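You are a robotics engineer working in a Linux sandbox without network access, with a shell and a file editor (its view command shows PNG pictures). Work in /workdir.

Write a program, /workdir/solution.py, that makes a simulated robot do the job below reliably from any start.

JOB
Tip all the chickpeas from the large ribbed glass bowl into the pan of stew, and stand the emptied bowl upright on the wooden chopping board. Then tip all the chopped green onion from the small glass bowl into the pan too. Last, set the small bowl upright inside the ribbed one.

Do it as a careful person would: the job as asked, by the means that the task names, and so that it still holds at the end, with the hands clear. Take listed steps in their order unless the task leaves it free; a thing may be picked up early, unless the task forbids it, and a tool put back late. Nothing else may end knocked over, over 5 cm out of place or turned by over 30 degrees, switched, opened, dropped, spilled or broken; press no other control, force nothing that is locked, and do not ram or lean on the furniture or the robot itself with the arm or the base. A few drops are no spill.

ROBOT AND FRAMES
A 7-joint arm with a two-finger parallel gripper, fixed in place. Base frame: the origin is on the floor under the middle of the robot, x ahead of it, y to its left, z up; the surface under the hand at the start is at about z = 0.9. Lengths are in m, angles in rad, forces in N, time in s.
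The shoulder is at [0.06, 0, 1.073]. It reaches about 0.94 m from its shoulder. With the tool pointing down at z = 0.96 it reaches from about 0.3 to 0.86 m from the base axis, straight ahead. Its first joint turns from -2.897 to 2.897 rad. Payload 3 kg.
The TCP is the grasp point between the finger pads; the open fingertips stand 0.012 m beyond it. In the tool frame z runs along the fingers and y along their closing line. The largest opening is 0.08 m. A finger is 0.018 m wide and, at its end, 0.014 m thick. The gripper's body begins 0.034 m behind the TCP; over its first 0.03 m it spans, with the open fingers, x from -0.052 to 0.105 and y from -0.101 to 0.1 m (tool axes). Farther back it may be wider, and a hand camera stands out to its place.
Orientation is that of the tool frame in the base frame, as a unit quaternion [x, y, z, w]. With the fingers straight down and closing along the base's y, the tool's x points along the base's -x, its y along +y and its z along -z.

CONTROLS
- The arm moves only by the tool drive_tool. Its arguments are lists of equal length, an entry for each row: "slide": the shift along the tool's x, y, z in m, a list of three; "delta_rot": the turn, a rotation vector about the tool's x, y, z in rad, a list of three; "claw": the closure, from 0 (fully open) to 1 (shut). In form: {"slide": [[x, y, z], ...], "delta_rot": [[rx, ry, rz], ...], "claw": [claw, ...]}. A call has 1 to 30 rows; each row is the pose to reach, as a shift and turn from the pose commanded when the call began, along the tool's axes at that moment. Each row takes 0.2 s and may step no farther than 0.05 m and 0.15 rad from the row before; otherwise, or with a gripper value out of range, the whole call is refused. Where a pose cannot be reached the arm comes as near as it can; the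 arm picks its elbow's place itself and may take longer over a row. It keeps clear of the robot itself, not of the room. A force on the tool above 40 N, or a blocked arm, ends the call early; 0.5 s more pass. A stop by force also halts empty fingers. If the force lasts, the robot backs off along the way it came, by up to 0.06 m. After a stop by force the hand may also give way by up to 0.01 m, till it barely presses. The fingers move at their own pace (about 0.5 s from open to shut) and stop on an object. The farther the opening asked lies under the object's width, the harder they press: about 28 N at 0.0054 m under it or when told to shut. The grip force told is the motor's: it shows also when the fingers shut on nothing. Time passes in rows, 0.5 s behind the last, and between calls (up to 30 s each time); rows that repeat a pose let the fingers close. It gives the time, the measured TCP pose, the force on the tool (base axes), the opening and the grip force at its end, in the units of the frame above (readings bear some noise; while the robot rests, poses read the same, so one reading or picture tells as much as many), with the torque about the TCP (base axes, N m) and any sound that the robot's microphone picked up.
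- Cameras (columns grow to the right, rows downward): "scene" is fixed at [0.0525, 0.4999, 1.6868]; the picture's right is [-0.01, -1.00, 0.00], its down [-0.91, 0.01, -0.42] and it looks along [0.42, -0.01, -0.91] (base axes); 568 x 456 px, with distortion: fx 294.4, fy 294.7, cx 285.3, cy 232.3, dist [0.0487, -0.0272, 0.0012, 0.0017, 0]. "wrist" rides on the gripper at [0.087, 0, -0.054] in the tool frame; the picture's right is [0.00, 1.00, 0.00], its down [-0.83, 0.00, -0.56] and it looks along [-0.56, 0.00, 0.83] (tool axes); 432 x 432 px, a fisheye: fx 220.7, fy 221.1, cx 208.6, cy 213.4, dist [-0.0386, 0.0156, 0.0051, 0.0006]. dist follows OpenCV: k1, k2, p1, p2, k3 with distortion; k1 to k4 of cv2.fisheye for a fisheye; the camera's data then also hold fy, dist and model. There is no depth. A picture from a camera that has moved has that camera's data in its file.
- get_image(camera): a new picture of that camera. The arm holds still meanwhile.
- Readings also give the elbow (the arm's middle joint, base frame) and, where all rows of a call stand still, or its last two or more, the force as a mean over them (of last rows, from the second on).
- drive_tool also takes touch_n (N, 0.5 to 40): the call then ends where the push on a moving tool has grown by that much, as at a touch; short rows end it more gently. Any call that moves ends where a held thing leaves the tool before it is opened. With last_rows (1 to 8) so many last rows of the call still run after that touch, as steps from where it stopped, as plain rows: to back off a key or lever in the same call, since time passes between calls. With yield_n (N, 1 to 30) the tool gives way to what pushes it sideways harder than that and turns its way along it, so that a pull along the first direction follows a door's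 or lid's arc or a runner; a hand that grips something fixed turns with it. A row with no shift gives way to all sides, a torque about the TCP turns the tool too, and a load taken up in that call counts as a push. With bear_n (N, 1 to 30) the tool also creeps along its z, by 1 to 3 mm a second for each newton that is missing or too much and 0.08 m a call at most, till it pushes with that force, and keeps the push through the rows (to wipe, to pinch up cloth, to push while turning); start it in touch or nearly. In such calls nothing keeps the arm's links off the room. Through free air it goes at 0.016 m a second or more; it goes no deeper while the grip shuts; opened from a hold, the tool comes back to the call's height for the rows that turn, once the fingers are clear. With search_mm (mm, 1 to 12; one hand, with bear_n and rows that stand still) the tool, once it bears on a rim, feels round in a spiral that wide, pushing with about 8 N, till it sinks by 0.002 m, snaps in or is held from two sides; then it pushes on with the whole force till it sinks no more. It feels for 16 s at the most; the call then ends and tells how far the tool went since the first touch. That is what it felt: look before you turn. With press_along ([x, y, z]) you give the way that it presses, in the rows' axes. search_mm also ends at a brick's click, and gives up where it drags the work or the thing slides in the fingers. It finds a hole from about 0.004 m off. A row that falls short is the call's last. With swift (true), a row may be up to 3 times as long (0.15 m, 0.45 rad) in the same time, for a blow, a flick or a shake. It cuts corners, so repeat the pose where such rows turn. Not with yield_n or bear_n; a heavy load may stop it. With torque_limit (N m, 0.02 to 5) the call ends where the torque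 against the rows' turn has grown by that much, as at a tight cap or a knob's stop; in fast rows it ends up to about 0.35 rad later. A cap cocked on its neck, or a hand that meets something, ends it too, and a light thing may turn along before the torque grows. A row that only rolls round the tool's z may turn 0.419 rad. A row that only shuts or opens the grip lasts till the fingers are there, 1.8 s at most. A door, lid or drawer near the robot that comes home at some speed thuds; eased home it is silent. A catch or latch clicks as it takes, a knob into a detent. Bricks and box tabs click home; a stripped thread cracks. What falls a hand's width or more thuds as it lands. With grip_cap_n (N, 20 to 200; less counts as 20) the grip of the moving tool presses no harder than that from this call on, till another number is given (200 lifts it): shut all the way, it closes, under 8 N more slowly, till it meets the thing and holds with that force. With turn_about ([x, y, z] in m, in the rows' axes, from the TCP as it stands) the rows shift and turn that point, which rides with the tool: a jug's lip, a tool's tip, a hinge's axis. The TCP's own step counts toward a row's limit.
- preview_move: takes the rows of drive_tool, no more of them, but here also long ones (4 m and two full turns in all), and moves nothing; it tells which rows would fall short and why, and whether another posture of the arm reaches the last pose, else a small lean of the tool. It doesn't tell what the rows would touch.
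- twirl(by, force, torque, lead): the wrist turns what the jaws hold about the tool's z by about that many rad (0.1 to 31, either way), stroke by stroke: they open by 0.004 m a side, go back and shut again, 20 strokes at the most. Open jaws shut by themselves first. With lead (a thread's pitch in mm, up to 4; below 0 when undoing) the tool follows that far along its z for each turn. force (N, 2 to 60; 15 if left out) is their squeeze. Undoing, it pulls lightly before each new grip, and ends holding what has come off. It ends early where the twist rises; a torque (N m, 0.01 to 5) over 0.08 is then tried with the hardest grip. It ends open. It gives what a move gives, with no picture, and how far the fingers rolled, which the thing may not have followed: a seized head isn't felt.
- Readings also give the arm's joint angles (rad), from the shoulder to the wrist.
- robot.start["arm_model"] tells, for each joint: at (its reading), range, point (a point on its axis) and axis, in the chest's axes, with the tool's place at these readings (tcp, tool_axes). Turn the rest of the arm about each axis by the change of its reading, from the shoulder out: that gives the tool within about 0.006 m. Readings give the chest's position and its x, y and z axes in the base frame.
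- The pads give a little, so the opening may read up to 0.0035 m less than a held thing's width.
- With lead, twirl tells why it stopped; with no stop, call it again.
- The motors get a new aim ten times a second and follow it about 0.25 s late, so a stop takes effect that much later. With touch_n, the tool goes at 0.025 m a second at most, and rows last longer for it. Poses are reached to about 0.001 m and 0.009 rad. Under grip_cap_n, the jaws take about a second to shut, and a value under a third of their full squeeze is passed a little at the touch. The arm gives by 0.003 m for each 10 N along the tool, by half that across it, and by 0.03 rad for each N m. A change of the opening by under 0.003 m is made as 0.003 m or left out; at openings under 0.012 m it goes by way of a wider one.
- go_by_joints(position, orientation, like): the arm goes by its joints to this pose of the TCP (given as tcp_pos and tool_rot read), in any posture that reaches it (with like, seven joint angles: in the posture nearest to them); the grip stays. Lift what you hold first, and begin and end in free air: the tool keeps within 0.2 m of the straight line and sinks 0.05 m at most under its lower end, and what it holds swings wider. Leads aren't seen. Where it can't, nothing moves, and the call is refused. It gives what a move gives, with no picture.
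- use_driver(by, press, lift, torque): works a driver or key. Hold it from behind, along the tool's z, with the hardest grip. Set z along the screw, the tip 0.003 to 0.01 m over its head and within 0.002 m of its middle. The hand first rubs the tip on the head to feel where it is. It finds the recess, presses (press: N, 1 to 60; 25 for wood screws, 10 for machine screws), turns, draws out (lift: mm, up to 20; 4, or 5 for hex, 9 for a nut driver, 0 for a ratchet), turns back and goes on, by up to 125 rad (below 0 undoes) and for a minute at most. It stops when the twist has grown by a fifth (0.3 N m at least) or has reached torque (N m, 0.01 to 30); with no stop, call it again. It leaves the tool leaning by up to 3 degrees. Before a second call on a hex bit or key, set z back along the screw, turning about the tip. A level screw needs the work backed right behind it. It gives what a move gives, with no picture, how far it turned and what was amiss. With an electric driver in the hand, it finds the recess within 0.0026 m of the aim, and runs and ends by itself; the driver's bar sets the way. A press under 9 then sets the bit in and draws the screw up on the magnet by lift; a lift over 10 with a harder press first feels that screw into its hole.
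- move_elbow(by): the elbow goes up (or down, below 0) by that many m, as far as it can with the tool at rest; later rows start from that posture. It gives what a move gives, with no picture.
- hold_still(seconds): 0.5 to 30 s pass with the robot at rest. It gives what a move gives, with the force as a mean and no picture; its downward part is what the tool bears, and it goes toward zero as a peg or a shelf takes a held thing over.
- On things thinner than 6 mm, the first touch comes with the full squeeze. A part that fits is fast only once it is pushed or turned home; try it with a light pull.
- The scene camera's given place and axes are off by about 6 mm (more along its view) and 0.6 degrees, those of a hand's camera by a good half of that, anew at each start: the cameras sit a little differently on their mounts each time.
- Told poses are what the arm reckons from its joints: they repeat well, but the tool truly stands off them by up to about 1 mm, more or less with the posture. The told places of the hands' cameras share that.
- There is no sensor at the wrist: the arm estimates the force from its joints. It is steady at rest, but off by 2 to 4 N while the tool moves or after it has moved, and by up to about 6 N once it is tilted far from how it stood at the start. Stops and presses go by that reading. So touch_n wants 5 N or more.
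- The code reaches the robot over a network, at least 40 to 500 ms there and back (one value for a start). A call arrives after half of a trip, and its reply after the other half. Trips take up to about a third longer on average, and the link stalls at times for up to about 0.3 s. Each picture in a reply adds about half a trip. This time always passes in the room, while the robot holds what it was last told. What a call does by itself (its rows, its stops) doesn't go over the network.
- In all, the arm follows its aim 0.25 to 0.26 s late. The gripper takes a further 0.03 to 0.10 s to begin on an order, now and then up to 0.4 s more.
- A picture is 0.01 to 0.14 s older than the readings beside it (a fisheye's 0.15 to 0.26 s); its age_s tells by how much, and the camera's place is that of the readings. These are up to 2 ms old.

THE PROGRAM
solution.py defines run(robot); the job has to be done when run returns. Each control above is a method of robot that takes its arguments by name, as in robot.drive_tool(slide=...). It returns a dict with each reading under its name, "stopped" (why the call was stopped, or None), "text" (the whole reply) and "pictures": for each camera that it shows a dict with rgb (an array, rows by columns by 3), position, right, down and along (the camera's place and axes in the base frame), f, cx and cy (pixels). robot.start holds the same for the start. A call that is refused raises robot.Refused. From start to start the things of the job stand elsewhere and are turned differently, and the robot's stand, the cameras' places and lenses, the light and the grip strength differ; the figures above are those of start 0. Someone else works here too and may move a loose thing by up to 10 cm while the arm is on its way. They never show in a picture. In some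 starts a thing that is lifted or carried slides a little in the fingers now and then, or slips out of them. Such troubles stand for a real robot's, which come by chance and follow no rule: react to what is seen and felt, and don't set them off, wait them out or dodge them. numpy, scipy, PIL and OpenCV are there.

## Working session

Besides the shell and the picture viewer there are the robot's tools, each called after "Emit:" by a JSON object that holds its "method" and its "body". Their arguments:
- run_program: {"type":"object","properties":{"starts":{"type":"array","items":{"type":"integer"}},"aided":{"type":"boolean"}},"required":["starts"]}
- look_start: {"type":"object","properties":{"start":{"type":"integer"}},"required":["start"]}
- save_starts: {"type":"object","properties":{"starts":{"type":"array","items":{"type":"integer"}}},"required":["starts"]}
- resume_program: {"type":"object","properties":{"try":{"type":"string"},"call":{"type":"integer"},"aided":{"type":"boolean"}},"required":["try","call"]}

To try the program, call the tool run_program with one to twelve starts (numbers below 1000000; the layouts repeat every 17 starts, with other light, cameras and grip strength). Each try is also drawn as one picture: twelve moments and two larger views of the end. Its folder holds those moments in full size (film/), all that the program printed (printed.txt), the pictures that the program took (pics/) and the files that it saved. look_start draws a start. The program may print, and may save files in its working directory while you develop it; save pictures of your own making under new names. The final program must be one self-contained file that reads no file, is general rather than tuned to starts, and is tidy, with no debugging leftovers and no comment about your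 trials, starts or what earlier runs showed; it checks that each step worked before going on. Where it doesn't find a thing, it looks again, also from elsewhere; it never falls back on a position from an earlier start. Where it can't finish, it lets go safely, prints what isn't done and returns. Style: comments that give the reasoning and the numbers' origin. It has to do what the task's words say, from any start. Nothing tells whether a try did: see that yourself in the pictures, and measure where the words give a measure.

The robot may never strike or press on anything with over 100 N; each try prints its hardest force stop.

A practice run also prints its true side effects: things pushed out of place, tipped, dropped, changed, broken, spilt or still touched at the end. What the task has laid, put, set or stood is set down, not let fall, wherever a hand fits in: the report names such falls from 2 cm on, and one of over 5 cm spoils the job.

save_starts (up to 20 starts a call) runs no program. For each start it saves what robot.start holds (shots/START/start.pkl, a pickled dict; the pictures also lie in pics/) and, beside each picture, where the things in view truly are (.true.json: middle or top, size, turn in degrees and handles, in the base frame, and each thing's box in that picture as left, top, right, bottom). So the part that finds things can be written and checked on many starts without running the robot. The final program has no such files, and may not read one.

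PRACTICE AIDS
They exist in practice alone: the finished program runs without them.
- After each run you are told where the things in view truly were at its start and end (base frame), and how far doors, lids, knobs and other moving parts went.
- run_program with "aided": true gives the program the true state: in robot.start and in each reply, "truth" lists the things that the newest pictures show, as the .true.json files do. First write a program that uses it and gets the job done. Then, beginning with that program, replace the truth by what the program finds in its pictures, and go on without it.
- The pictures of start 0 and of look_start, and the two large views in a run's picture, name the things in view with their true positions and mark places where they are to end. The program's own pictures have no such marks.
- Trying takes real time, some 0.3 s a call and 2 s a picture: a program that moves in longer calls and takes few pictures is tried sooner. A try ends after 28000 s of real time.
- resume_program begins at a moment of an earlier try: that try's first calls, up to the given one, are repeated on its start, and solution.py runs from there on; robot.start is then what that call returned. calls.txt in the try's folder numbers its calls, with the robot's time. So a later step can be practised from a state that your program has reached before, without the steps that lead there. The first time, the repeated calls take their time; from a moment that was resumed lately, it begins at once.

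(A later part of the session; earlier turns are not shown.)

```bash
cd /workdir/dev; cat p1_plan.py
```

```text
# ---------------------------------------------------------------- planning

SHOULDER_XY = np.array([0.06, 0.0, 0.0])
POLE_XY = np.array([-0.16, 0.172])  # the camera pole on the robot's own stand
TALL_Z = 1.25                       # over the tallest kitchen things (bottles, 0.335 m)
ROLL_MIDDLE = -np.pi / 4            # middle of the last joint's range
UNFIT = 1000.0                      # the cost from which a plan must not be run

# Corners of the gripper's body and of the hand camera, in the tool's frame.
HAND_POINTS = np.array(
    [(x, y, z) for x in (-0.03, 0.03) for y in (-0.101, -0.05, 0.0, 0.05, 0.101) for z in (-0.034, -0.10)]
    + [(x, y, z) for x, z in ((0.07, -0.034), (0.105, -0.034), (0.125, -0.08), (-0.052, -0.05))
       for y in (-0.025, 0.025)])


class Path:
    """A batch of tool paths: positions (candidates, steps, 3) and rotations (candidates, steps, 3, 3)."""

    def __init__(self, p, R):
        shape = np.broadcast_shapes(p.shape[:-1], R.shape[:-2])
        self.p, self.R = np.broadcast_to(p, shape + (3,)), np.broadcast_to(R, shape + (3, 3))

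    def __add__(self, other):
        return Path(np.concatenate([self.p, other.p], -2), np.concatenate([self.R, other.R], -3))

    def __getitem__(self, index):
        return Path(self.p[index], self.R[index])

    @property
    def end(self):
        return self.p[..., -1, :], self.R[..., -1, :, :]


def straight(start, goal, steps=4):
    s = np.arange(1, steps + 1)[:, None] / steps
    (p0, R0), (p1, R1) = start, goal
    swing = turn_vector(transposed(R0) @ R1)
    return Path(p0[..., None, :] + s * (p1 - p0)[..., None, :], R0[..., None, :, :] @ turn(s * swing[..., None, :]))


def sweep(start, goal, steps=14):
    """An arc round the shoulder.  The tool's yaw goes the way that the last joint allows, and apart
    from its lean, so a bowl that is level at both ends is level all the way."""
    def split(p, R):
        x, y = p[..., 0] - SHOULDER_XY[0], p[..., 1]
        azimuth, M = np.arctan2(y, x), R @ DOWN
        yaw = np.arctan2(M[..., 1, 0] - M[..., 0, 1], M[..., 0, 0] + M[..., 1, 1])
        values = azimuth, np.hypot(x, y), p[..., 2], wrapped(azimuth - yaw, ROLL_MIDDLE)
        return np.stack(np.broadcast_arrays(*values), -1), turn_vector(about_z(-yaw) @ M)

    s = np.arange(1, steps + 1)[:, None] / steps
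    polar, lean = (a[..., None, :] + s * (b - a)[..., None, :] for a, b in zip(split(*start), split(*goal)))
    azimuth, reach, z, roll = np.moveaxis(polar, -1, 0)
    return Path(SHOULDER_XY + reach[..., None] * heading(azimuth) + z[..., None] * UP,
                about_z(azimuth - roll) @ turn(lean) @ DOWN)


class Kinematics:
    """The arm's model.  Rows are tracked with least joint motion, which `follow` reproduces."""

    def __init__(self, start):
        model, chest = start["arm_model"], np.array(start["chest position"])
        self.at, self.range = np.array(model["at"]), np.array(model["range"])
        self.points, self.tcp = np.array(model["point"]) + chest, np.array(model["tcp"]) + chest
        self.axes = np.array(model["axis"]) / np.linalg.norm(model["axis"], axis=1)[:, None]
        self.tool = np.array(model["tool_axes"]).T

    def forward(self, q):
        R, t = np.tile(np.eye(3), (len(q), 1, 1)), np.zeros((len(q), 3))
        points, axes = [], []
        for i in range(7):
            points.append(R @ self.points[i] + t)
            axes.append(R @ self.axes[i])
            R = R @ turn((q[:, i] - self.at[i])[:, None] * self.axes[i])
            t = points[-1] - R @ self.points[i]
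        return R @ self.tcp + t, R @ self.tool, np.stack(points, 1), np.stack(axes, 1)

    def follow(self, q, path):
        """Joint angles, joint points and axes, and the miss in m, at each step of each path."""
        q = np.broadcast_to(q, (len(path.p), 7))
        p, R, points, axes = self.forward(q)
        trace = []
        for k in range(path.p.shape[1]):
            for _ in range(3):
                error = np.hstack([path.p[:, k] - p, turn_vector(path.R[:, k] @ transposed(R))])
                Jt = np.concatenate([np.cross(axes, p[:, None] - points), axes], 2)
                step = apply(Jt, np.linalg.solve(transposed(Jt) @ Jt + 2e-4 * np.eye(6), error[..., None])[..., 0])
                q = q + step / np.maximum(1, np.abs(step).max(1, keepdims=True) / 0.5)
                p, R, points, axes = self.forward(q)
            trace.append((q, points, axes, np.linalg.norm(path.p[:, k] - p, axis=1)))
        return [np.stack(column, 1) for column in zip(*trace)]


CELL = 0.01
GRID = np.arange(-1.2, 1.2, CELL)
GRID_XY = np.stack(np.meshgrid(GRID, GRID, indexing="ij"), -1)


def disc(centre, radius):
    return np.linalg.norm(GRID_XY - np.asarray(centre)[:2], axis=-1) <= radius


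def cell_values(grid, points):
    index = np.clip(np.rint((points[..., :2] - GRID[0]) / CELL).astype(int), 0, len(GRID) - 1)
    return grid[index[..., 0], index[..., 1]]


class Room:
    """What the arm must keep off.  `top` holds the heights of the things that were seen.  Outside the
    work area (robot, board, pan and what lies between them) anything up to TALL_Z may stand."""
    LINK_RADIUS = 0.065

    def __init__(self, top, work_area):
        self.near_top, self.far_top = (
            cv2.dilate(top, cv2.getStructuringElement(cv2.MORPH_ELLIPSE, (n, n))) for n in (3, 15))
        hull = np.zeros(top.shape, np.uint8)
        cv2.fillConvexPoly(hull, cv2.convexHull(cv2.findNonZero((work_area | disc((0, 0), 0.25)).astype(np.uint8))), 1)
        self.outside = (ndimage.distance_transform_edt(1 - hull) - ndimage.distance_transform_edt(hull)) * CELL

    def cost(self, hand, links):
        """Cost per candidate of hand points and link centres, each (candidates, steps, n, 3)."""
        cost = 0.0
        for points, radius, top, wish in ((hand, 0.0, self.near_top, 0.02), (links, self.LINK_RADIUS, self.far_top, 0.05)):
            low = points[..., 2] - radius
            clear = (low - cell_values(top, points)).min((1, 2))
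            stray = np.minimum(cell_values(self.outside, points) + radius, TALL_Z - low).max((1, 2))
            pole = (np.linalg.norm(points[..., :2] - POLE_XY, axis=-1) - radius).min((1, 2))
            cost = (cost + UNFIT * ((clear < 0) | (pole < 0.04)) + 4 * shortfall(clear, wish) + 4 * shortfall(pole, 0.12)
                    + (np.maximum(stray, 0) / 0.035) ** 2)
        return cost


def shortfall(value, wish):
    """0 where the value is as large as wished, rising to 1 where it is 0."""
    return np.maximum(1 - value / wish, 0) ** 2


def path_cost(arm, room, path, q=None, load=None):
    """How awkward or risky each path is, and the postures in which they end.
    `load` holds points of a carried bowl in the tool's frame."""
    q = arm.joints if q is None else q
    Q, joints, axes, miss = arm.kinematics.follow(q, path)
    low, high = arm.kinematics.range.T
    low, high = low.copy(), high.copy()
    low[3] = 0.47   # here the elbow is straight
    high[5] = 2.7   # folded further, the hand brings its load against the forearm
    margin = np.minimum(Q - low, high - Q).min(1)
    travel = np.abs(np.diff(Q, axis=1, prepend=np.broadcast_to(q, Q[:, 0].shape)[:, None])).sum((1, 2))
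    cost = (UNFIT * ((miss.max(1) > 0.004) | (margin.min(1) < 0.06))
            + 8 * shortfall(margin, 0.5).sum(1) + 0.12 * travel)

    shoulder, elbow, wrist = joints[:, :, 1], joints[:, :, 3], joints[:, :, 5]
    links = [(shoulder + elbow) / 2, elbow + 0.04 * axes[:, :, 3], elbow - 0.04 * axes[:, :, 3]]
    links += [elbow + s * (wrist - elbow) for s in (0.25, 0.5, 0.75, 1.0)]
    links += [wrist + 0.06 * axes[:, :, 5] - back * axes[:, :, 4] for back in (0.0, 0.1)]  # the forearm's side plate
    links += [path.p - back * path.R[..., 2] for back in (0.13, 0.19, 0.25)]
    local = HAND_POINTS if load is None else np.vstack([HAND_POINTS, load])
    hand = path.p[:, :, None] + local @ transposed(path.R)
    return cost + room.cost(hand, np.stack(links, 2)), Q[:, -1]


def cheapest(arm, paths, cost, what):
    """Index of the cheapest path that the robot, which also knows its own body, finds within reach."""
    for best in np.argsort(cost)[:12]:
        if cost[best] < UNFIT and arm.can_follow(paths[best]):
            return best
    raise Trouble(f"there is no safe way to {what}")


class Hold:
    """A bowl in the fingers: the tool's pose p, R in the bowl's frame.

    A drift is the bowl's turn about the tool's x (sag) and y (swivel) and its slide along z.  It counts
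    from the one that shows right after the pinch, which is the error of the camera and of the grasp."""

    def __init__(self, bowl, hand):
        self.bowl = bowl
        self.pinch, self.R = grip_in_bowl(bowl, hand)
        self.first_drift = self.drift = np.zeros(3)

    def drifted(self, points, drift):
        """Points of the bowl in the tool's frame, for one drift or a batch."""
        return (points - self.pinch) @ self.R @ transposed(turn(drift * [1, 1, 0])) + (drift * UP)[..., None, :]

    @property
    def slide(self):
        return self.drift[2] - self.first_drift[2]

    @property
    def p(self):
        """It follows the foot.  The few degrees of turn are left out: the bowl rights itself when let go."""
        before, now = self.drifted(-self.bowl.height * UP[None], np.array([self.first_drift, self.drift]))[:, 0]
        return self.pinch - self.R @ (now - before)

    def tool_pose(self, rim_centre, attitude):
        return rim_centre + apply(attitude, self.p), attitude @ self.R

    def bowl_pose(self, p, R):
        attitude = R @ self.R.T
        return p - apply(attitude, self.p), attitude

    def in_tool(self, outline, count):
        return (rings(outline, count) - self.p) @ self.R

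    @property
    def load(self):
        return self.in_tool(self.bowl.outline[::2], 8)


SIDES = np.arange(24) * np.pi / 12  # the sides of a bowl from which it may be held
POUR_STEPS = 12
CARRY_Z = HANDLE_Z + 0.02  # a carried bowl's foot passes over the pan's handle and the other bowl
LIFT = CARRY_Z - BOARD_Z
STAND_OFF = 0.09           # from this far back along the fingers the camera sees all of the rim


def pour_paths(hold, pan):
    """Ways to tip the bowl over the pan, from level to its full tilt, and what each costs in itself.

    The food leaves over the rim at least a quarter turn from the fingers.  The lip stays 0.02 m over
    the pan's rim and short of its middle, as the food flies on a little; for a far pan it may also
    lie up to 0.045 m nearer to the robot."""
    bowl = hold.bowl
    side, lip, nearer = combinations(SIDES, np.radians(np.arange(90, 271, 22.5)), [0.0, 0.025, 0.045])
    flow = heading(side + lip)
    outward = (pan - SHOULDER_XY) * [1, 1, 0]
    landing = at_height(pan, PAN_RIM_Z + 0.02) - nearer[:, None] * outward / np.linalg.norm(outward)
    tilt = np.linspace(0, bowl.pour_tilt, POUR_STEPS)
    radius, depth = np.array(bowl.outline).T
    belly = (np.outer(np.cos(tilt), depth) + np.outer(np.sin(tilt), radius - bowl.radius)).max(1)
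    belly[0] = max(belly[0], CARRY_Z + bowl.height - PAN_RIM_Z - 0.02)
    ahead = bowl.radius * np.maximum(np.cos(tilt) - np.cos(np.pi / 4), 0) - 0.03
    lip_point = landing[:, None] + ahead[:, None] * flow[:, None] + belly[:, None] * UP
    tipped = turn(tilt[:, None] * np.cross(UP, flow)[:, None])
    rim_centre = lip_point - bowl.radius * apply(tipped, flow[:, None])
    p, R = hold.tool_pose(rim_centre, tipped @ about_z(side)[:, None])
    # Past the level the hand and wrist hang lower than the lip: the bowl rises to keep them over the pan.
    lowest = np.minimum((R[..., 2, :] @ HAND_POINTS.T).min(-1), -0.25 * R[..., 2, 2] - Room.LINK_RADIUS - 0.02)
    rise = np.maximum(PAN_RIM_Z + 0.025 - p[..., 2] - lowest, 0)
    return Path(p + rise[..., None] * UP, R), (nearer / 0.03) ** 2 + 0.5 * np.sin(lip) ** 2 + rise.max(1) / 0.04


def pour_options(arm, room, hold, pan, start, q):
    """Each carry to the pan with its pour, from a lifted bowl, and their costs."""
    pours, cost = pour_paths(hold, pan)
    paths = sweep(start, (pours.p[:, 0], pours.R[:, 0])) + pours
    return paths, cost + path_cost(arm, room, paths, q, hold.load)[0]


def plan_pour(arm, room, hold, pan):
    paths, cost = pour_options(arm, room, hold, pan, arm.pose, arm.joints)
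    path = paths[cheapest(arm, paths, cost, f"tip the {hold.bowl.name}")]
    return path[:-POUR_STEPS], path[-POUR_STEPS:]


def backed_off(pose, length):
    p, R = pose
    return p - length * R[..., 2], R


def raised(pose, height):
    return pose[0] + height * UP, pose[1]


def drawn_in(pose, reach):
    """The pose moved towards the shoulder's axis till it is no further than `reach` from it."""
    p, R = pose
    outward = (p - SHOULDER_XY) * [1, 1, 0]
    return p - outward * np.maximum(1 - reach / np.linalg.norm(outward, axis=-1, keepdims=True), 0), R


def lifted(grasp):
    return drawn_in(raised(grasp, LIFT), 0.8)  # further out, the arm is too short for that height


def plan_grasp(arm, room, bowl, centre, pan):
    """The hold and the tool's pose for the pinch, chosen with the pour that has to follow in mind."""
    options, paths, costs = [], [], []
    for hand in (1, -1):
        hold = Hold(bowl, hand)
        grasp = hold.tool_pose(centre, about_z(SIDES))
        above = backed_off(grasp, STAND_OFF)
        path = sweep(arm.pose, above) + straight(above, grasp) + straight(grasp, lifted(grasp))
        cost, q = path_cost(arm, room, path)
        best = np.argmin(cost)
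        costs += list(cost + pour_options(arm, room, hold, pan, path[best].end, q[best])[1].min())
        paths += [path[k] for k in range(len(SIDES))]
        options += [(hold, pose) for pose in zip(*grasp)]
    return options[cheapest(arm, paths, costs, f"take and tip the {bowl.name}")]


def plan_set_down(arm, room, hold, foot_centres, attitudes):
    """The carry to above the cheapest of these bowl poses, and that pose's rim centre and attitude."""
    rim_centres = foot_centres + hold.bowl.height * attitudes[..., 2]
    down = hold.tool_pose(rim_centres, attitudes)
    carries = sweep(arm.pose, raised(down, LIFT))
    paths = carries + straight(raised(down, LIFT), down)
    best = cheapest(arm, paths, path_cost(arm, room, paths)[0], f"set the {hold.bowl.name} down")
    return carries[best], rim_centres[best], attitudes[best]


CAMERA_IN_TOOL = np.array([0.087, 0.0, -0.054])
CAMERA_PITCH = np.arctan2(0.56, 0.83)
LOOK_HEIGHT = 0.2  # about 1 mm a pixel, with a bowl that was moved by 0.1 m still in view


def plan_look(arm, room, target, load=None, turned_from=None):
    """A path that puts the hand camera straight above the target, where a glass rim shows best.
    With `turned_from`, the tool ends well turned from that orientation."""
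    yaw, pitch, roll = combinations(SIDES, np.radians([12, 22, 32]), np.radians([-22, -11, 0, 11, 22]))
    R = about_z(yaw) @ turn(np.outer(roll, [1, 0, 0])) @ DOWN @ turn(np.outer(CAMERA_PITCH - pitch, [0, 1, 0]))
    paths = sweep(arm.pose, (target + LOOK_HEIGHT * UP - R @ CAMERA_IN_TOOL, R))
    cost = path_cost(arm, room, paths, load=load)[0] + 3 * (pitch - np.radians(15)) ** 2 + 3 * roll ** 2
    if turned_from is not None:
        cost += 4 * np.maximum(R[:, :, 1] @ turned_from[:, 1] + 0.5, 0)
    return paths[cheapest(arm, paths, cost, "look from above")]


def azimuth_of(point):
    return float(np.arctan2(point[1], point[0] - SHOULDER_XY[0]))
```

```bash
cd /workdir/dev; cat p2_arm.py; cat p4_job.py
```

```text
# ---------------------------------------------------------------- moving

SURVEY_Z = 1.36      # over the tallest things by more than go_by_joints may sink
SURVEY_REACH = 0.42  # from here the hand camera spans the counter's whole depth


def claw_for(opening):
    return 1 - opening / 0.08


class Arm:
    """The robot's controls, with poses in the base frame."""

    def __init__(self, robot):
        self.robot, self.reading = robot, robot.start
        self.kinematics = Kinematics(robot.start)
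        self.claw = 0.0

    @property
    def pose(self):
        return np.array(self.reading["tcp_pos"]), Rotation.from_quat(self.reading["tool_rot"]).as_matrix()

    @property
    def joints(self):
        return np.array(self.reading["joint angles"])

    def rows(self, path):
        p, R = self.pose
        turns = turn_vector(R.T @ path.R)
        for k in range(1, len(turns)):  # past half a turn, keep going the same way round
            if turns[k] @ turns[k - 1] < -np.pi:
                turns[k] *= 1 - 2 * np.pi / np.linalg.norm(turns[k])
        return dict(slide=((path.p - p) @ R).tolist(), delta_rot=turns.tolist(), claw=[self.claw] * len(turns))

    def can_follow(self, path):
        return "would fall short" not in self.robot.preview_move(**self.rows(path))["text"]

    def paced(self, path, step, swing):
        """The path in rows of at most `step` m and `swing` rad, eased at both ends."""
        p, R = self.pose
        p, R = np.vstack([p, path.p]), np.concatenate([R[None], path.R])
        turns = turn_vector(transposed(R[:-1]) @ R[1:])
        lengths = np.maximum(np.linalg.norm(np.diff(p, axis=0), axis=1) / step, np.linalg.norm(turns, axis=1) / swing)
        marks = np.concatenate([[0], np.cumsum(lengths + 1e-6)])
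        count = int(np.ceil(marks[-1])) + 2
        speeds = np.minimum(np.minimum(np.arange(count), np.arange(count)[::-1]) + 1, 3) / 3
        at = np.interp(np.cumsum(speeds) / speeds.sum() * marks[-1], marks, np.arange(len(marks)))
        k = np.minimum(at.astype(int), len(turns) - 1)
        part = (at - k)[:, None]
        return Path(p[k] + part * (p[k + 1] - p[k]), R[k] @ turn(part * turns[k]))

    def command(self, control, **arguments):
        """Tells whether the call was answered.  One that was not may still have moved the arm."""
        try:
            self.reading = control(**arguments)
        except self.robot.Refused:
            self.wait()
            return False
        return True

    def go(self, path, step=0.035, swing=0.11, **options):
        """Drive along a path.  Tells whether the tool got to its end."""
        rows = self.paced(path, step, swing)
        for first in range(0, len(rows.p), 30):
            part = rows[first:first + 30]
            self.command(self.robot.drive_tool, **self.rows(part), **options)
            (p, R), (goal_p, goal_R) = self.pose, part.end
            if self.reading["stopped"] or np.linalg.norm(p - goal_p) > 0.008 or np.linalg.norm(turn_vector(R.T @ goal_R)) > 0.05:
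                return False
        return True

    def go_straight(self, goal, *pace, **options):
        return self.go(straight(self.pose, goal), *pace, **options)

    def go_to_survey(self, azimuth):
        """Fingers down over the counter's near side, elbow up, joints mid-range.  Tells whether it got there."""
        below = SURVEY_Z - self.pose[0][2]
        if below > 0.02:  # up first, as far as the posture allows
            self.go_straight(drawn_in(raised(self.pose, below), SURVEY_REACH))
        answered = self.command(self.robot.go_by_joints,
                                position=(SHOULDER_XY + SURVEY_REACH * heading(azimuth) + SURVEY_Z * UP).tolist(),
                                orientation=Rotation.from_matrix(about_z(azimuth) @ DOWN).as_quat().tolist(),
                                like=[azimuth, -0.25, 0.0, 1.6, 0.0, 1.8, 0.0])
        return answered and not self.reading["stopped"]

    def set_opening(self, opening):
        self.claw = claw_for(opening)
        for _ in range(3):
            if self.command(self.robot.drive_tool, slide=[[0, 0, 0]], delta_rot=[[0, 0, 0]], claw=[self.claw]):
                return

    def wait(self, seconds=0.5):
        self.reading = self.robot.hold_still(seconds=seconds)


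# ---------------------------------------------------------------- the job

TRIES = 8              # of each step, with new grips and second pours counted in
SHUT_EMPTY = 0.0018    # either bowl's wall keeps the jaws 0.003 m or more apart
SHUT_ON_MORE = 0.009   # wider than either wall: food or leaves are pinched too
SEARCH_REACH = 0.13    # a thing may be moved by 0.1 m
EASY_REACH = 0.82      # further from the shoulder, the hand has few ways to look into a bowl or nest one
NEST_TILT = np.radians(13)  # held level, the small bowl would bring the hand 9 mm into the ribbed rim


class Cook:
    """The steps of the job, and what has been seen of the room.  A step that meets trouble raises it,
    and is taken up again from what is then in the fingers and in view."""

    def __init__(self, robot):
        self.robot, self.arm = robot, Arm(robot)
        pictures = robot.start["pictures"]
        self.overviews = [View(pictures["scene"]), View(pictures["wrist"], tool_pose=self.arm.pose)]
        self.white, self.shift = None, np.zeros(3)
        self.surveyed = False
        self.board = self.herbs = self.pan = self.long_handle = self.loop_handle = None
        self.blocked = np.zeros(GRID_XY.shape[:2], bool)  # where a bowl would not go down
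        self.guesses, self.places = {}, {}
        self.hold = None
        self.tipped = {RIBBED: None, SMALL: None}  # the view that followed each bowl's pour
        self.pours, self.new_grips = {RIBBED: 0, SMALL: 0}, {RIBBED: 0, SMALL: 0}

    # Looking

    def look(self):
        """A picture from the hand at rest: it is up to 0.26 s older than the pose that comes with it."""
        self.arm.wait(0.5)
        self.check_fingers()
        picture = self.robot.get_image(camera="wrist")["pictures"]["wrist"]
        view = View(picture, self.white, self.arm.pose, self.arm.reading["opening"], self.shift)
        if self.hold:
            drift, match = seen_drift(view, self.hold)
            if match > 0.35:
                self.hold.drift = drift
            view.covered = view.outline_of(self.hold.in_tool(self.hold.bowl.outline, 24))
        return view

    def search(self, glimpse, enough, what):
        """A view from high up that shows a thing well: from where it was glimpsed, else from all round."""
        hints = sorted((glimpse(view) for view in self.overviews[-4:]), key=lambda hint: -hint[1])
        hints = [azimuth_of(place) for place, quality in hints if quality > 0.1]
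        round_about = [azimuth_of(self.arm.pose[0]), 0.0, 0.8, 1.6, -0.8, -1.6]
        tried = []
        while hints or round_about:
            azimuth = float(np.clip((hints or round_about).pop(0), -1.6, 1.6))  # beyond stands the camera pole
            if any(abs(azimuth - other) < 0.15 for other in tried):
                continue
            tried.append(azimuth)
            if not self.arm.go_to_survey(azimuth):
                continue
            self.white = None
            view = self.look()
            self.white = view.white
            self.overviews.append(view)
            place, quality = glimpse(view)
            if quality > enough:
                return view, place
            if quality > 0.1:
                hints.insert(0, azimuth_of(place))
        raise Trouble(f"the {what} is not to be seen")

    def survey(self):
        view, self.pan = self.search(glimpse_pan, 0.7, "pan")
        direction = handle_direction(view, self.pan)
        view, _ = self.search(glimpse_board, 0.8, "chopping board")
        self.board = board_cells(view)
        self.herbs = ndimage.binary_closing(view.shows(level_grid(0.94), HERBS), np.ones((3, 3))) & self.board
        if direction is None:  # then it may point anywhere but over the board, where it would have shown
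            self.long_handle = disc(self.pan, 0.40) & ~self.board & ~disc(self.pan, PAN_RADIUS)
        else:
            self.long_handle = np.any([disc(self.pan + out * heading(direction), 0.025) for out in np.arange(0.15, 0.38, 0.01)], 0)
        self.loop_handle = disc(self.pan, 0.22) if direction is None else disc(self.pan - 0.17 * heading(direction), 0.05)
        for bowl in (RIBBED, SMALL):
            self.guesses[bowl] = bowl_guesses(view, bowl, self.board)
            self.places.setdefault(bowl, self.guesses[bowl][0])
        self.surveyed = True

    def room(self, *ignored):
        top = np.full(GRID_XY.shape[:2], COUNTER_Z + 0.01, np.float32)
        top[self.board] = BOARD_Z + 0.005
        top[self.herbs] = HERBS_Z
        top[self.loop_handle] = PAN_RIM_Z + 0.01
        top[disc(self.pan, PAN_RADIUS)] = PAN_RIM_Z
        top[self.long_handle] = HANDLE_Z
        for bowl, place in self.places.items():
            if bowl not in ignored and not (self.hold and self.hold.bowl is bowl):
                top[disc(place, bowl.radius)] = place[2]
        top[disc((0, 0), 0.2)] = 0.8  # the robot's own stand
        return Room(top, self.board | disc(self.pan, 0.19))

    def sight(self, bowl, guess, turned_from=None):
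        """A view from straight above the bowl's rim with its ring, or None if no rim is near the guess.
        From there a rim scores about 0.8, and 0.45 or more from the side."""
        for _ in range(3):
            self.move(plan_look(self.arm, self.room(), guess, self.hold and self.hold.load, turned_from))
            view = self.look()
            ring = find_ring(view, guess, *bowl.ring, SEARCH_REACH)
            if distance(ring.centre, guess) < 0.03 and ring.score > 0.55:
                return view, ring
            if ring.score < 0.4:
                return None
            guess = ring.centre
        return None

    def locate(self, bowl):
        for guess in [self.places[bowl]] + self.guesses[bowl]:
            sighting = self.sight(bowl, guess)
            if sighting:
                self.places[bowl] = sighting[1].centre
                return sighting
        raise Trouble(f"the {bowl.name} is not to be seen upright on the board")

    def measure(self, bowl):
        """The rim's centre to about 2 mm.  The camera's mount may be off by 10 mm; a second view with
        the tool turned shows that error from the other side."""
        first = self.locate(bowl)
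        second = self.sight(bowl, first[1].centre, turned_from=first[0].tool_pose[1])
        if not second or distance(first[1].centre, second[1].centre) > 0.03:
            raise Trouble(f"the {bowl.name} does not stay in one place")
        error, self.places[bowl] = mount_error([first, second])
        self.shift = self.shift + error
        return self.places[bowl]

    # Holding

    def move(self, path, *pace, **options):
        arrived = self.arm.go(path, *pace, **options)
        self.check_fingers()
        if not arrived:
            raise Trouble(f"the arm did not arrive ({self.arm.reading['stopped'] or 'it fell short'})")

    def check_fingers(self):
        if self.hold and self.arm.reading["opening"] < SHUT_EMPTY:
            bowl, self.hold = self.hold.bowl, None
            raise Trouble(f"the {bowl.name} slipped out of the fingers")

    def take(self, bowl):
        centre = self.measure(bowl)
        hold, grasp = plan_grasp(self.arm, self.room(bowl), bowl, centre, self.pan)
        self.arm.claw = claw_for(bowl.gap)
        self.move(sweep(self.arm.pose, backed_off(grasp, STAND_OFF)))
        # The fingers clear the wall by 10 mm a side, so the bowl must still be where it was measured.
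        offset, match = seen_offset(self.look(), bowl, centre)
        if match < 0.38 or offset > 0.009:
            raise Trouble(f"the {bowl.name} has been moved")
        if not self.arm.go_straight(grasp, 0.005, touch_n=8):
            self.arm.go_straight(backed_off(self.arm.pose, STAND_OFF))
            raise Trouble(f"something is in the fingers' way at the {bowl.name}")
        self.arm.set_opening(0)
        drift, match = seen_drift(self.look(), hold)
        if not SHUT_EMPTY < self.arm.reading["opening"] < SHUT_ON_MORE or match < 0.3 or abs(drift[2]) > 0.011:
            self.release(bowl)
            raise Trouble(f"the fingers missed the {bowl.name}'s wall")
        hold.first_drift = hold.drift = drift
        self.hold = hold
        self.move(straight(self.arm.pose, lifted(grasp)), 0.003)  # gently: it is full and hangs by one wall

    def release(self, bowl):
        self.hold = None
        self.arm.set_opening(bowl.gap)
        self.arm.go_straight(backed_off(self.arm.pose, 0.12))

    def insist_on_firm_hold(self):
        """A bowl that has slid by a third of the pinched depth could fall in the pour: grip it anew."""
        bowl = self.hold.bowl
        if self.hold.slide > (bowl.grip_depth + 0.012) / 3 and self.new_grips[bowl] < 3:
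            self.new_grips[bowl] += 1
            self.put_down()
            raise Trouble(f"the {bowl.name} slides in the fingers")

    def lower(self, rim_centre, attitude):
        """Down till the bowl bears on something.  Tells whether that is at the height expected, or no
        further above it than the bowl can have slid in the fingers."""
        pose = self.hold.tool_pose(rim_centre, attitude)
        self.arm.go_straight(raised(pose, 0.012), 0.005, touch_n=5)
        for touch in (5, 9):  # the force estimate drifts by up to 4 N, so an early light touch may be false
            if self.arm.pose[0][2] > pose[0][2] + 0.006:
                self.arm.go_straight(raised(pose, -0.008), 0.0015, touch_n=touch)
        self.check_fingers()
        return self.arm.pose[0][2] < pose[0][2] + 0.022

    def put_down(self):
        """Stand the bowl on the board: where it came from, or as near as there is room all round."""
        bowl = self.hold.bowl
        other = SMALL if bowl is RIBBED else RIBBED
        herbs = self.herbs & ~disc(self.places[bowl], bowl.radius + CELL)
        bare = self.board & ~herbs & ~self.blocked & ~disc(self.places[other], other.radius + 0.03)
        free = GRID_XY[ndimage.distance_transform_edt(bare) * CELL > bowl.radius]
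        if not len(free):
            raise Trouble("there is no room on the board")
        too_far = np.maximum(distance(free, SHOULDER_XY[:2]) - EASY_REACH, 0)
        spot = at_height(free[np.argmin(distance(free, self.places[bowl][:2]) + 2 * too_far)], BOARD_Z)
        carry, rim_centre, attitude = plan_set_down(self.arm, self.room(), self.hold, spot, about_z(SIDES))
        self.move(carry, 0.025, 0.08)
        self.places[bowl] = rim_centre
        if not self.lower(rim_centre, attitude):
            self.blocked |= disc(spot, 0.02)
            raise Trouble(f"something lies under the {bowl.name}")
        self.release(bowl)

    # The steps

    def pour(self, bowl):
        if not self.hold:
            self.take(bowl)
        self.look()
        self.insist_on_firm_hold()
        carry, tipping = plan_pour(self.arm, self.room(), self.hold, self.pan)
        self.move(carry, 0.025, 0.08)
        pan, share = find_stew(self.look())
        self.insist_on_firm_hold()
        if share < 0.12 or distance(pan, self.pan) > 0.03:  # this view places the pan to 15 mm
            self.put_down()
            raise Trouble("the pan has been moved")
        # Nothing leaves either bowl under 45 degrees; from there on slowly, so that it drops and doesn't fly.
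        whole = self.arm.go(tipping[1:5], 0.02, 0.07) and self.arm.go(tipping[5:], 0.01, 0.035)
        self.arm.wait(1.0)
        self.check_fingers()
        reached = np.argmin(np.linalg.norm(turn_vector(self.arm.pose[1].T @ tipping.R), axis=1))
        self.move(tipping[reached::-1])
        if not whole:
            raise Trouble(f"the {bowl.name} could not be tipped all the way")
        self.pours[bowl] += 1
        self.tipped[bowl] = self.look()

    def insist_on_empty(self, bowl, food_left):
        if food_left and self.pours[bowl] < 3:
            self.tipped[bowl] = None
            raise Trouble(f"food is left in the {bowl.name}")
        if food_left:
            print(f"Not done: something stays in the {bowl.name}, however it is tipped.")

    def empty_ribbed_bowl(self):
        if not self.tipped[RIBBED]:
            self.pour(RIBBED)
        if self.hold:
            self.put_down()
        view, ring = self.locate(RIBBED)
        self.insist_on_empty(RIBBED, chickpeas_left(view, ring.centre))

    def nest(self):
        # Tilted towards the bowl, the hand stays over the ribbed rim.  The foot's far edge lands first,
        # 21 mm from the middle, and the foot then settles within 4 mm of it.
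        attitudes = about_z(SIDES) @ turn([0, -NEST_TILT, 0])
        for _ in range(3):
            outer = self.places[RIBBED]
            feet = at_height(outer, NEST_Z) - 0.021 * heading(SIDES) + SMALL.outline[-1][0] * attitudes[..., 0]
            carry, rim_centre, attitude = plan_set_down(self.arm, self.room(RIBBED), self.hold, feet, attitudes)
            self.move(carry, 0.025, 0.08)
            view = self.look()
            ring = find_ring(view, outer, *RIBBED.ring, SEARCH_REACH)
            if ring.score > 0.5 and distance(ring.centre, outer) < 0.006:
                break
            self.places[RIBBED] = ring.centre if ring.score > 0.5 else self.locate(RIBBED)[1].centre
        else:
            raise Trouble("the ribbed bowl does not stay in one place")
        self.insist_on_empty(SMALL, onion_left(self.hold, self.tipped[SMALL], view))
        if not self.lower(rim_centre, attitude):
            raise Trouble("the small bowl does not go down into the ribbed one")
        # There is little room between the two walls, and the rim sinks off the fingers as they rise.
        self.hold = None
        self.arm.set_opening(0.013)
        self.move(straight(self.arm.pose, raised(self.arm.pose, 0.025)), 0.005)
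        self.move(straight(self.arm.pose, raised(self.arm.pose, LIFT - 0.025)))

    def nested(self):
        """Whether the small rim shows as a level ring, at the right height, in the middle of the ribbed one."""
        view, outer = self.locate(RIBBED)
        inner = find_ring(view, at_height(outer.centre, NEST_Z + SMALL.height), *SMALL.ring, 0.02)
        return inner.score > 0.5

    def empty_and_nest_small_bowl(self):
        if not self.tipped[SMALL]:
            self.pour(SMALL)
        if not self.hold:
            if self.nested():
                return
            self.take(SMALL)
        self.nest()
        if not self.nested():
            raise Trouble("the small bowl is not upright in the ribbed one")

    def back_away(self):
        """Up to carrying height, with the bowl if one is held."""
        if self.hold and self.arm.reading["opening"] < SHUT_EMPTY:
            self.hold = None
        lowest = self.hold.bowl_pose(*self.arm.pose)[0][2] - self.hold.bowl.height if self.hold else self.arm.pose[0][2] - 0.05
        if lowest < CARRY_Z - 0.01:
            self.arm.go_straight(raised(self.arm.pose, CARRY_Z - lowest), 0.015)
        if not self.hold:
            self.arm.set_opening(0.08)

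    def attempt(self, step):
        for tries_left in reversed(range(TRIES)):
            try:
                if not self.surveyed:
                    self.survey()
                return step()
            except (Trouble, self.robot.Refused) as trouble:
                if not tries_left:
                    raise
                print(f"Trying again: {trouble}.")
                self.back_away()
                self.surveyed = bool(self.hold)  # with a free hand, look the room over anew

    def give_up(self):
        """Stand a held bowl on the board.  If even that fails, it is safer kept than dropped."""
        for _ in range(3):
            try:
                self.back_away()
                if self.hold:
                    self.put_down()
            except (Trouble, self.robot.Refused):
                continue
            return


def run(robot):
    cook = Cook(robot)
    steps = [(cook.empty_ribbed_bowl, "tipping the chickpeas into the pan and standing their bowl on the board"),
             (cook.empty_and_nest_small_bowl, "tipping the onion into the pan and setting its bowl in the ribbed one")]
    for done, (step, _) in enumerate(steps):
        try:
            cook.attempt(step)
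        except (Trouble, robot.Refused) as trouble:
            cook.give_up()
            print(f"Not done, as {trouble}: " + "; ".join(name for _, name in steps[done:]) + ".")
            break
    if not cook.hold:
        cook.arm.go_to_survey(float(np.clip(azimuth_of(cook.arm.pose[0]), -1.6, 1.6)))
```

```bash
cd /workdir/dev; cat p3_see.py
```

```text
# ---------------------------------------------------------------- seeing

class View:
    """One picture with its camera.  For the hand camera it also knows what the hand hides, and takes
    `shift`, the error of the camera's given place in the tool's frame."""

    def __init__(self, picture, white=None, tool_pose=None, opening=0.08, shift=np.zeros(3)):
        self.lens, self.tool_pose, self.opening = picture, tool_pose, opening
        self.axes = np.array([picture["right"], picture["down"], picture["along"]])
        self.position = np.array(picture["position"]) + (0 if tool_pose is None else tool_pose[1] @ shift)
        self.log = np.log(picture["rgb"].astype(np.float32) + 8)  # the offset tames the grain in the dark
        self.covered = np.zeros(self.log.shape[:2], np.uint8)
        self.white = self.counter_colour() if white is None else white

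    def counter_colour(self):
        """The brightest third or so of what lies round the robot is the white counter."""
        log, seen = self.sample(level_grid(COUNTER_Z))
        log = log[seen & disc((0, 0), 1.1) & (log.max(-1) < np.log(258))]
        if not len(log):
            return self.log.mean((0, 1))
        return np.median(log[log.min(-1) >= np.percentile(log.min(-1), 70)], 0)

    def pixels(self, points):
        """Columns and rows of base-frame points, and whether they can be seen."""
        lens, k = self.lens, self.lens["dist"]
        x, y, z = np.moveaxis((points - self.position) @ self.axes.T, -1, 0)
        off_axis = np.arctan2(np.hypot(x, y), z)
        if lens.get("model") == "fisheye":
            t2 = off_axis ** 2
            scale = off_axis * (1 + t2 * (k[0] + t2 * (k[1] + t2 * (k[2] + t2 * k[3])))) / (np.hypot(x, y) + 1e-9)
            u, v, seen = x * scale, y * scale, off_axis < 1.02  # the picture's circle ends soon after
        else:
            x, y = x / np.maximum(z, 1e-3), y / np.maximum(z, 1e-3)
            r2 = np.minimum(x * x + y * y, 4)
            scale = 1 + r2 * (k[0] + r2 * (k[1] + r2 * k[4]))
            u = x * scale + 2 * k[2] * x * y + k[3] * (r2 + 2 * x * x)
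            v = y * scale + 2 * k[3] * x * y + k[2] * (r2 + 2 * y * y)
            seen = off_axis < 0.9
        u, v = lens["f"] * u + lens["cx"], lens.get("fy", lens["f"]) * v + lens["cy"]
        rows, columns = self.log.shape[:2]
        seen &= (u > 1) & (u < columns - 2) & (v > 1) & (v < rows - 2)
        if self.tool_pose is not None:
            seen &= ~self.behind_hand(points)
        return u.astype(np.float32), v.astype(np.float32), seen

    def behind_hand(self, points):
        p, R = self.tool_pose
        eye, ray = (self.position - p) @ R, (points - self.position) @ R
        body = -ray[..., 0] * 0.020 > ray[..., 2] * 0.045
        # Where the line of sight meets the fingers' near faces; they widen towards the body.
        part = (0.009 - eye[0]) / np.minimum(ray[..., 0], -1e-6)
        y, z = np.abs(eye[1] + part * ray[..., 1]) - self.opening / 2, eye[2] + part * ray[..., 2]
        return body | ((part < 1) & (z < 0.017) & (y > -0.007) & (y < 0.021 + np.maximum(-z, 0)))

    def outline_of(self, tool_points):
        """The part of the picture that these points of the tool's frame span."""
        p, R = self.tool_pose
        u, v, _ = self.pixels(p + tool_points @ R.T)
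        hull = cv2.convexHull(np.column_stack([u, v]).astype(np.int32))
        return cv2.fillConvexPoly(np.zeros_like(self.covered), hull, 1)

    def sample(self, points):
        """Log colours at a two-dimensional array of points, and which of them are seen."""
        u, v, seen = self.pixels(points)
        seen &= cv2.remap(self.covered, u, v, cv2.INTER_NEAREST) == 0
        return cv2.remap(self.log, u, v, cv2.INTER_LINEAR), seen

    def matches(self, log, colour):
        log = log - self.white
        (red_low, red_high), (yellow_low, yellow_high) = colour
        red, yellow = log[..., 0] - log[..., 1], log[..., 1] - log[..., 2]
        return (red > red_low) & (red < red_high) & (yellow > yellow_low) & (yellow < yellow_high)

    def shows(self, points, colour):
        log, seen = self.sample(points)
        return seen & self.matches(log, colour)


def level_grid(z):
    return np.dstack([GRID_XY, np.full(GRID_XY.shape[:2], z)])


def level_square(centre, half, cell):
    steps = np.arange(-round(half / cell), round(half / cell) + 1) * cell
    return centre + np.stack(np.broadcast_arrays(steps[:, None], steps[None, :], 0.0), -1)


def correlated(image, kernel):
    return cv2.filter2D(image.astype(np.float32), -1, kernel.astype(np.float32), borderType=cv2.BORDER_CONSTANT)


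def disc_mean(image, radius):
    kernel = cv2.getStructuringElement(cv2.MORPH_ELLIPSE, (2 * radius + 1,) * 2)
    return correlated(image, kernel / kernel.sum())


def peak(scores):
    return np.unravel_index(np.argmax(scores), scores.shape)


def edge_field(log):
    """Edge directions as complex numbers at twice their angle, so that light-to-dark counts like
    dark-to-light: glass shows either.  The length nears 1 from a contrast of 3 % a cell on."""
    slope = ndimage.gaussian_filter(log, (1, 1, 0), (1, 0, 0)) + 1j * ndimage.gaussian_filter(log, (1, 1, 0), (0, 1, 0))
    direction, strength = (ndimage.gaussian_filter(x.mean(-1), 1) for x in (slope ** 2, np.abs(slope) ** 2))
    return direction / (strength + 0.03 ** 2)


@dataclass
class Ring:
    centre: np.ndarray
    scale: float  # apparent size over true size
    score: float  # 1 if edges follow all of it; wood grain and herbs reach about 0.35


RING_SCALES = np.linspace(0.92, 1.08, 11)  # the camera's height is uncertain by up to 15 mm in 200


def ring_scores(view, points, radius, width):
    """For each scale and each point of a level square, how well edges follow a ring round it."""
    cell = points[1, 0, 0] - points[0, 0, 0]
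    log, seen = view.sample(points)
    seen = ndimage.binary_erosion(seen, iterations=3)
    field, scores = edge_field(log) * seen, []
    half = int((RING_SCALES[-1] * radius + 3 * width) / cell)
    offset = cell * np.add.outer(np.arange(-half, half + 1), 1j * np.arange(-half, half + 1))
    for scale in RING_SCALES:
        band = np.exp(-0.5 * ((np.abs(offset) - scale * radius) / width) ** 2)
        band /= band.sum()
        kernel = band * np.exp(2j * np.angle(offset))
        total = correlated(field.real, kernel.real) + correlated(field.imag, kernel.imag)
        scores.append(total / np.maximum(correlated(seen, band), 0.7))  # up to 30 % may be hidden at no cost
    return np.stack(scores)


def find_ring(view, guess, radius, width, reach, cell=0.001):
    """The best ring within `reach` of the guess, at the guess's height."""
    points = level_square(guess, reach + 1.15 * radius, cell)
    scores = ring_scores(view, points, radius, width) * (distance(points, guess) <= reach)
    near_best = distance(points, points[peak(scores.max(0))]) < 8 * cell
    weights = np.maximum(scores - 0.9 * scores.max(), 0) * near_best + 1e-15
    weights /= weights.sum()
    return Ring(np.tensordot(weights.sum(0), points, 2), float(weights.sum((1, 2)) @ RING_SCALES), float(scores.max()))


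def mount_error(sightings):
    """The hand camera's remaining shift and the rim's true centre, from views of one rim with the
    tool turned between them.  Each ring's apparent size gives its distance from the camera."""
    rows, values = [0.1 * np.eye(3, 5)], [np.zeros(3)]  # a light pull to zero for what the views leave open
    for view, ring in sightings:
        rows.append(np.hstack([-view.tool_pose[1], np.eye(3, 2)]))
        values.append(view.position + (ring.centre - view.position) / ring.scale - ring.centre[2] * UP)
    solution = np.linalg.lstsq(np.vstack(rows), np.concatenate(values), rcond=None)[0]
    return solution[:3], at_height(solution[3:], sightings[0][1].centre[2])


def board_cells(view):
    """The hull of the largest patch of wood."""
    labels, count = ndimage.label(ndimage.binary_opening(view.shows(level_grid(BOARD_Z), WOOD), np.ones((3, 3))))
    hull = np.zeros(labels.shape, np.uint8)
    if count:
        patch = labels == 1 + np.argmax(np.bincount(labels.ravel())[1:])
        cv2.fillConvexPoly(hull, cv2.convexHull(cv2.findNonZero(patch.astype(np.uint8))), 1)
    return hull > 0


def glimpse_board(view):
    """The middle of the board's seen part, and that part's share of the whole."""
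    cells = board_cells(view)
    return (at_height(GRID_XY[cells].mean(0), BOARD_Z), cells.sum() * CELL ** 2 / np.prod(BOARD_SIZE)) if cells.any() else (None, 0)


def find_stew(view):
    """The pan's middle by the disc that the stew fills, and the share of that disc which shows it."""
    log, seen = view.sample(level_grid(STEW_Z))
    stew = seen & view.matches(log, STEW)
    out = distance(level_square(np.zeros(3), 0.2, CELL), 0)
    inside = out <= STEW_RADIUS
    # Stew round the disc speaks strongly against it; a gap in it (gloss, chickpeas) only a little.
    score = correlated(stew, inside - 3.0 * (~inside & (out < 0.2))) - 0.3 * correlated(seen & ~stew, inside)
    return at_height(GRID_XY[peak(score)], PAN_RIM_Z), score.max() / inside.sum()


def glimpse_pan(view):
    """The pan's middle and how well its rim shows; under 0.5, only how much stew was seen."""
    centre, share = find_stew(view)
    rim = find_ring(view, centre, PAN_RADIUS - 0.002, 0.002, 0.07, cell=0.002)
    return (rim.centre, rim.score) if share > 0.2 and rim.score > 0.5 else (centre, share / 2)


def handle_direction(view, pan):
    """Where a brown bar that differs from both its sides runs out from the pan, or None."""
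    angles, out = np.radians(np.arange(0, 360, 2)), np.arange(0.19, 0.30, 0.005)[:, None]
    line = pan + out * heading(angles)[:, None] + (0.1 * out - 0.004) * UP  # the handle rises by 1 in 10
    middle, left, right = (view.sample(line + side * heading(angles + np.pi / 2)[:, None])[0] for side in (0, 0.024, -0.024))
    contrast = np.minimum(np.abs(middle - left).mean(-1), np.abs(middle - right).mean(-1))
    bar = view.shows(line, HANDLE) & (middle[..., 1] < view.white[1] - 0.35) & (contrast > 0.2)
    share = ndimage.uniform_filter1d(bar.mean(1), 3, mode="wrap")
    return angles[np.argmax(share)] if share.max() > 0.4 else None


def bowl_guesses(view, bowl, board):
    """Places that cover the board, the likeliest first: by the rim's ring and the food's colour."""
    cell = 0.002
    points = level_square(at_height(GRID_XY[board].mean(0), BOARD_Z + bowl.height), 0.5, cell)
    food = disc_mean(view.shows(points - bowl.food_depth * UP, bowl.food), round(0.5 * bowl.radius / cell))
    score = 2 * ring_scores(view, points, bowl.ring[0], cell).max(0) + food
    left = cell_values(ndimage.binary_erosion(board, iterations=3), points)
    guesses = []
    while left.any():
        guesses.append(points[left][np.argmax(score[left])])
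        left &= distance(points, guesses[-1]) > 0.14
    return guesses


CIRCLE_POINTS = 48


def circle_matches(view, candidates):
    """For a slanting view: how well each candidate's circles lie on edges, 1 at best."""
    u, v, seen = view.pixels(candidates.reshape(len(candidates), -1, CIRCLE_POINTS, 3))
    along = np.roll(v + 1j * u, -1, -1) - np.roll(v + 1j * u, 1, -1)
    edges = ndimage.map_coordinates(edge_field(view.log), [v, u], order=1)
    return (-(edges * np.exp(-2j * np.angle(along))).real * seen).sum((1, 2)) / np.maximum(seen.sum((1, 2)), 1)


def seen_offset(view, bowl, rim_centre):
    """How far from this place a standing bowl shows, up to 0.02 m, and how well it matches."""
    offsets = level_square(np.zeros(3), 0.02, 0.002).reshape(-1, 1, 3)
    match = circle_matches(view, rim_centre + rings(bowl.lines, CIRCLE_POINTS) + offsets)
    return np.linalg.norm(offsets[np.argmax(match)]), match.max()


def seen_drift(view, hold):
    """The held bowl's drift and how well it matches.  Slide and turn look much alike from the hand,
    so a change of the turn has to earn its place: 5 degrees cost 0.1 of the match."""
    changes = np.column_stack(combinations(np.radians(np.arange(-7, 8)), np.radians(np.arange(-8, 9, 2)),
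                                           np.arange(-12, 24) / 1000))
    p, R = view.tool_pose
    match = circle_matches(view, p + hold.drifted(rings(hold.bowl.lines, CIRCLE_POINTS), hold.drift + changes) @ R.T)
    best = np.argmax(match - 0.1 * ((changes[:, :2] / np.radians(5)) ** 2).sum(1))
    return hold.drift + changes[best], match[best]


def chickpeas_left(view, rim_centre):
    points = level_square(at_height(rim_centre, NEST_Z + 0.008), 0.04, 0.001)
    found = ndimage.binary_opening(view.shows(points, CHICKPEAS), np.ones((5, 5)))
    return found.sum() > 60


def onion_left(hold, *views):
    floor = hold.in_tool(hold.bowl.outline[2:], 24)
    found = np.all([view.matches(view.log, ONION) & (view.outline_of(floor) > 0) for view in views], 0)
    return ndimage.binary_opening(found, np.ones((4, 4))).sum() > 60
```

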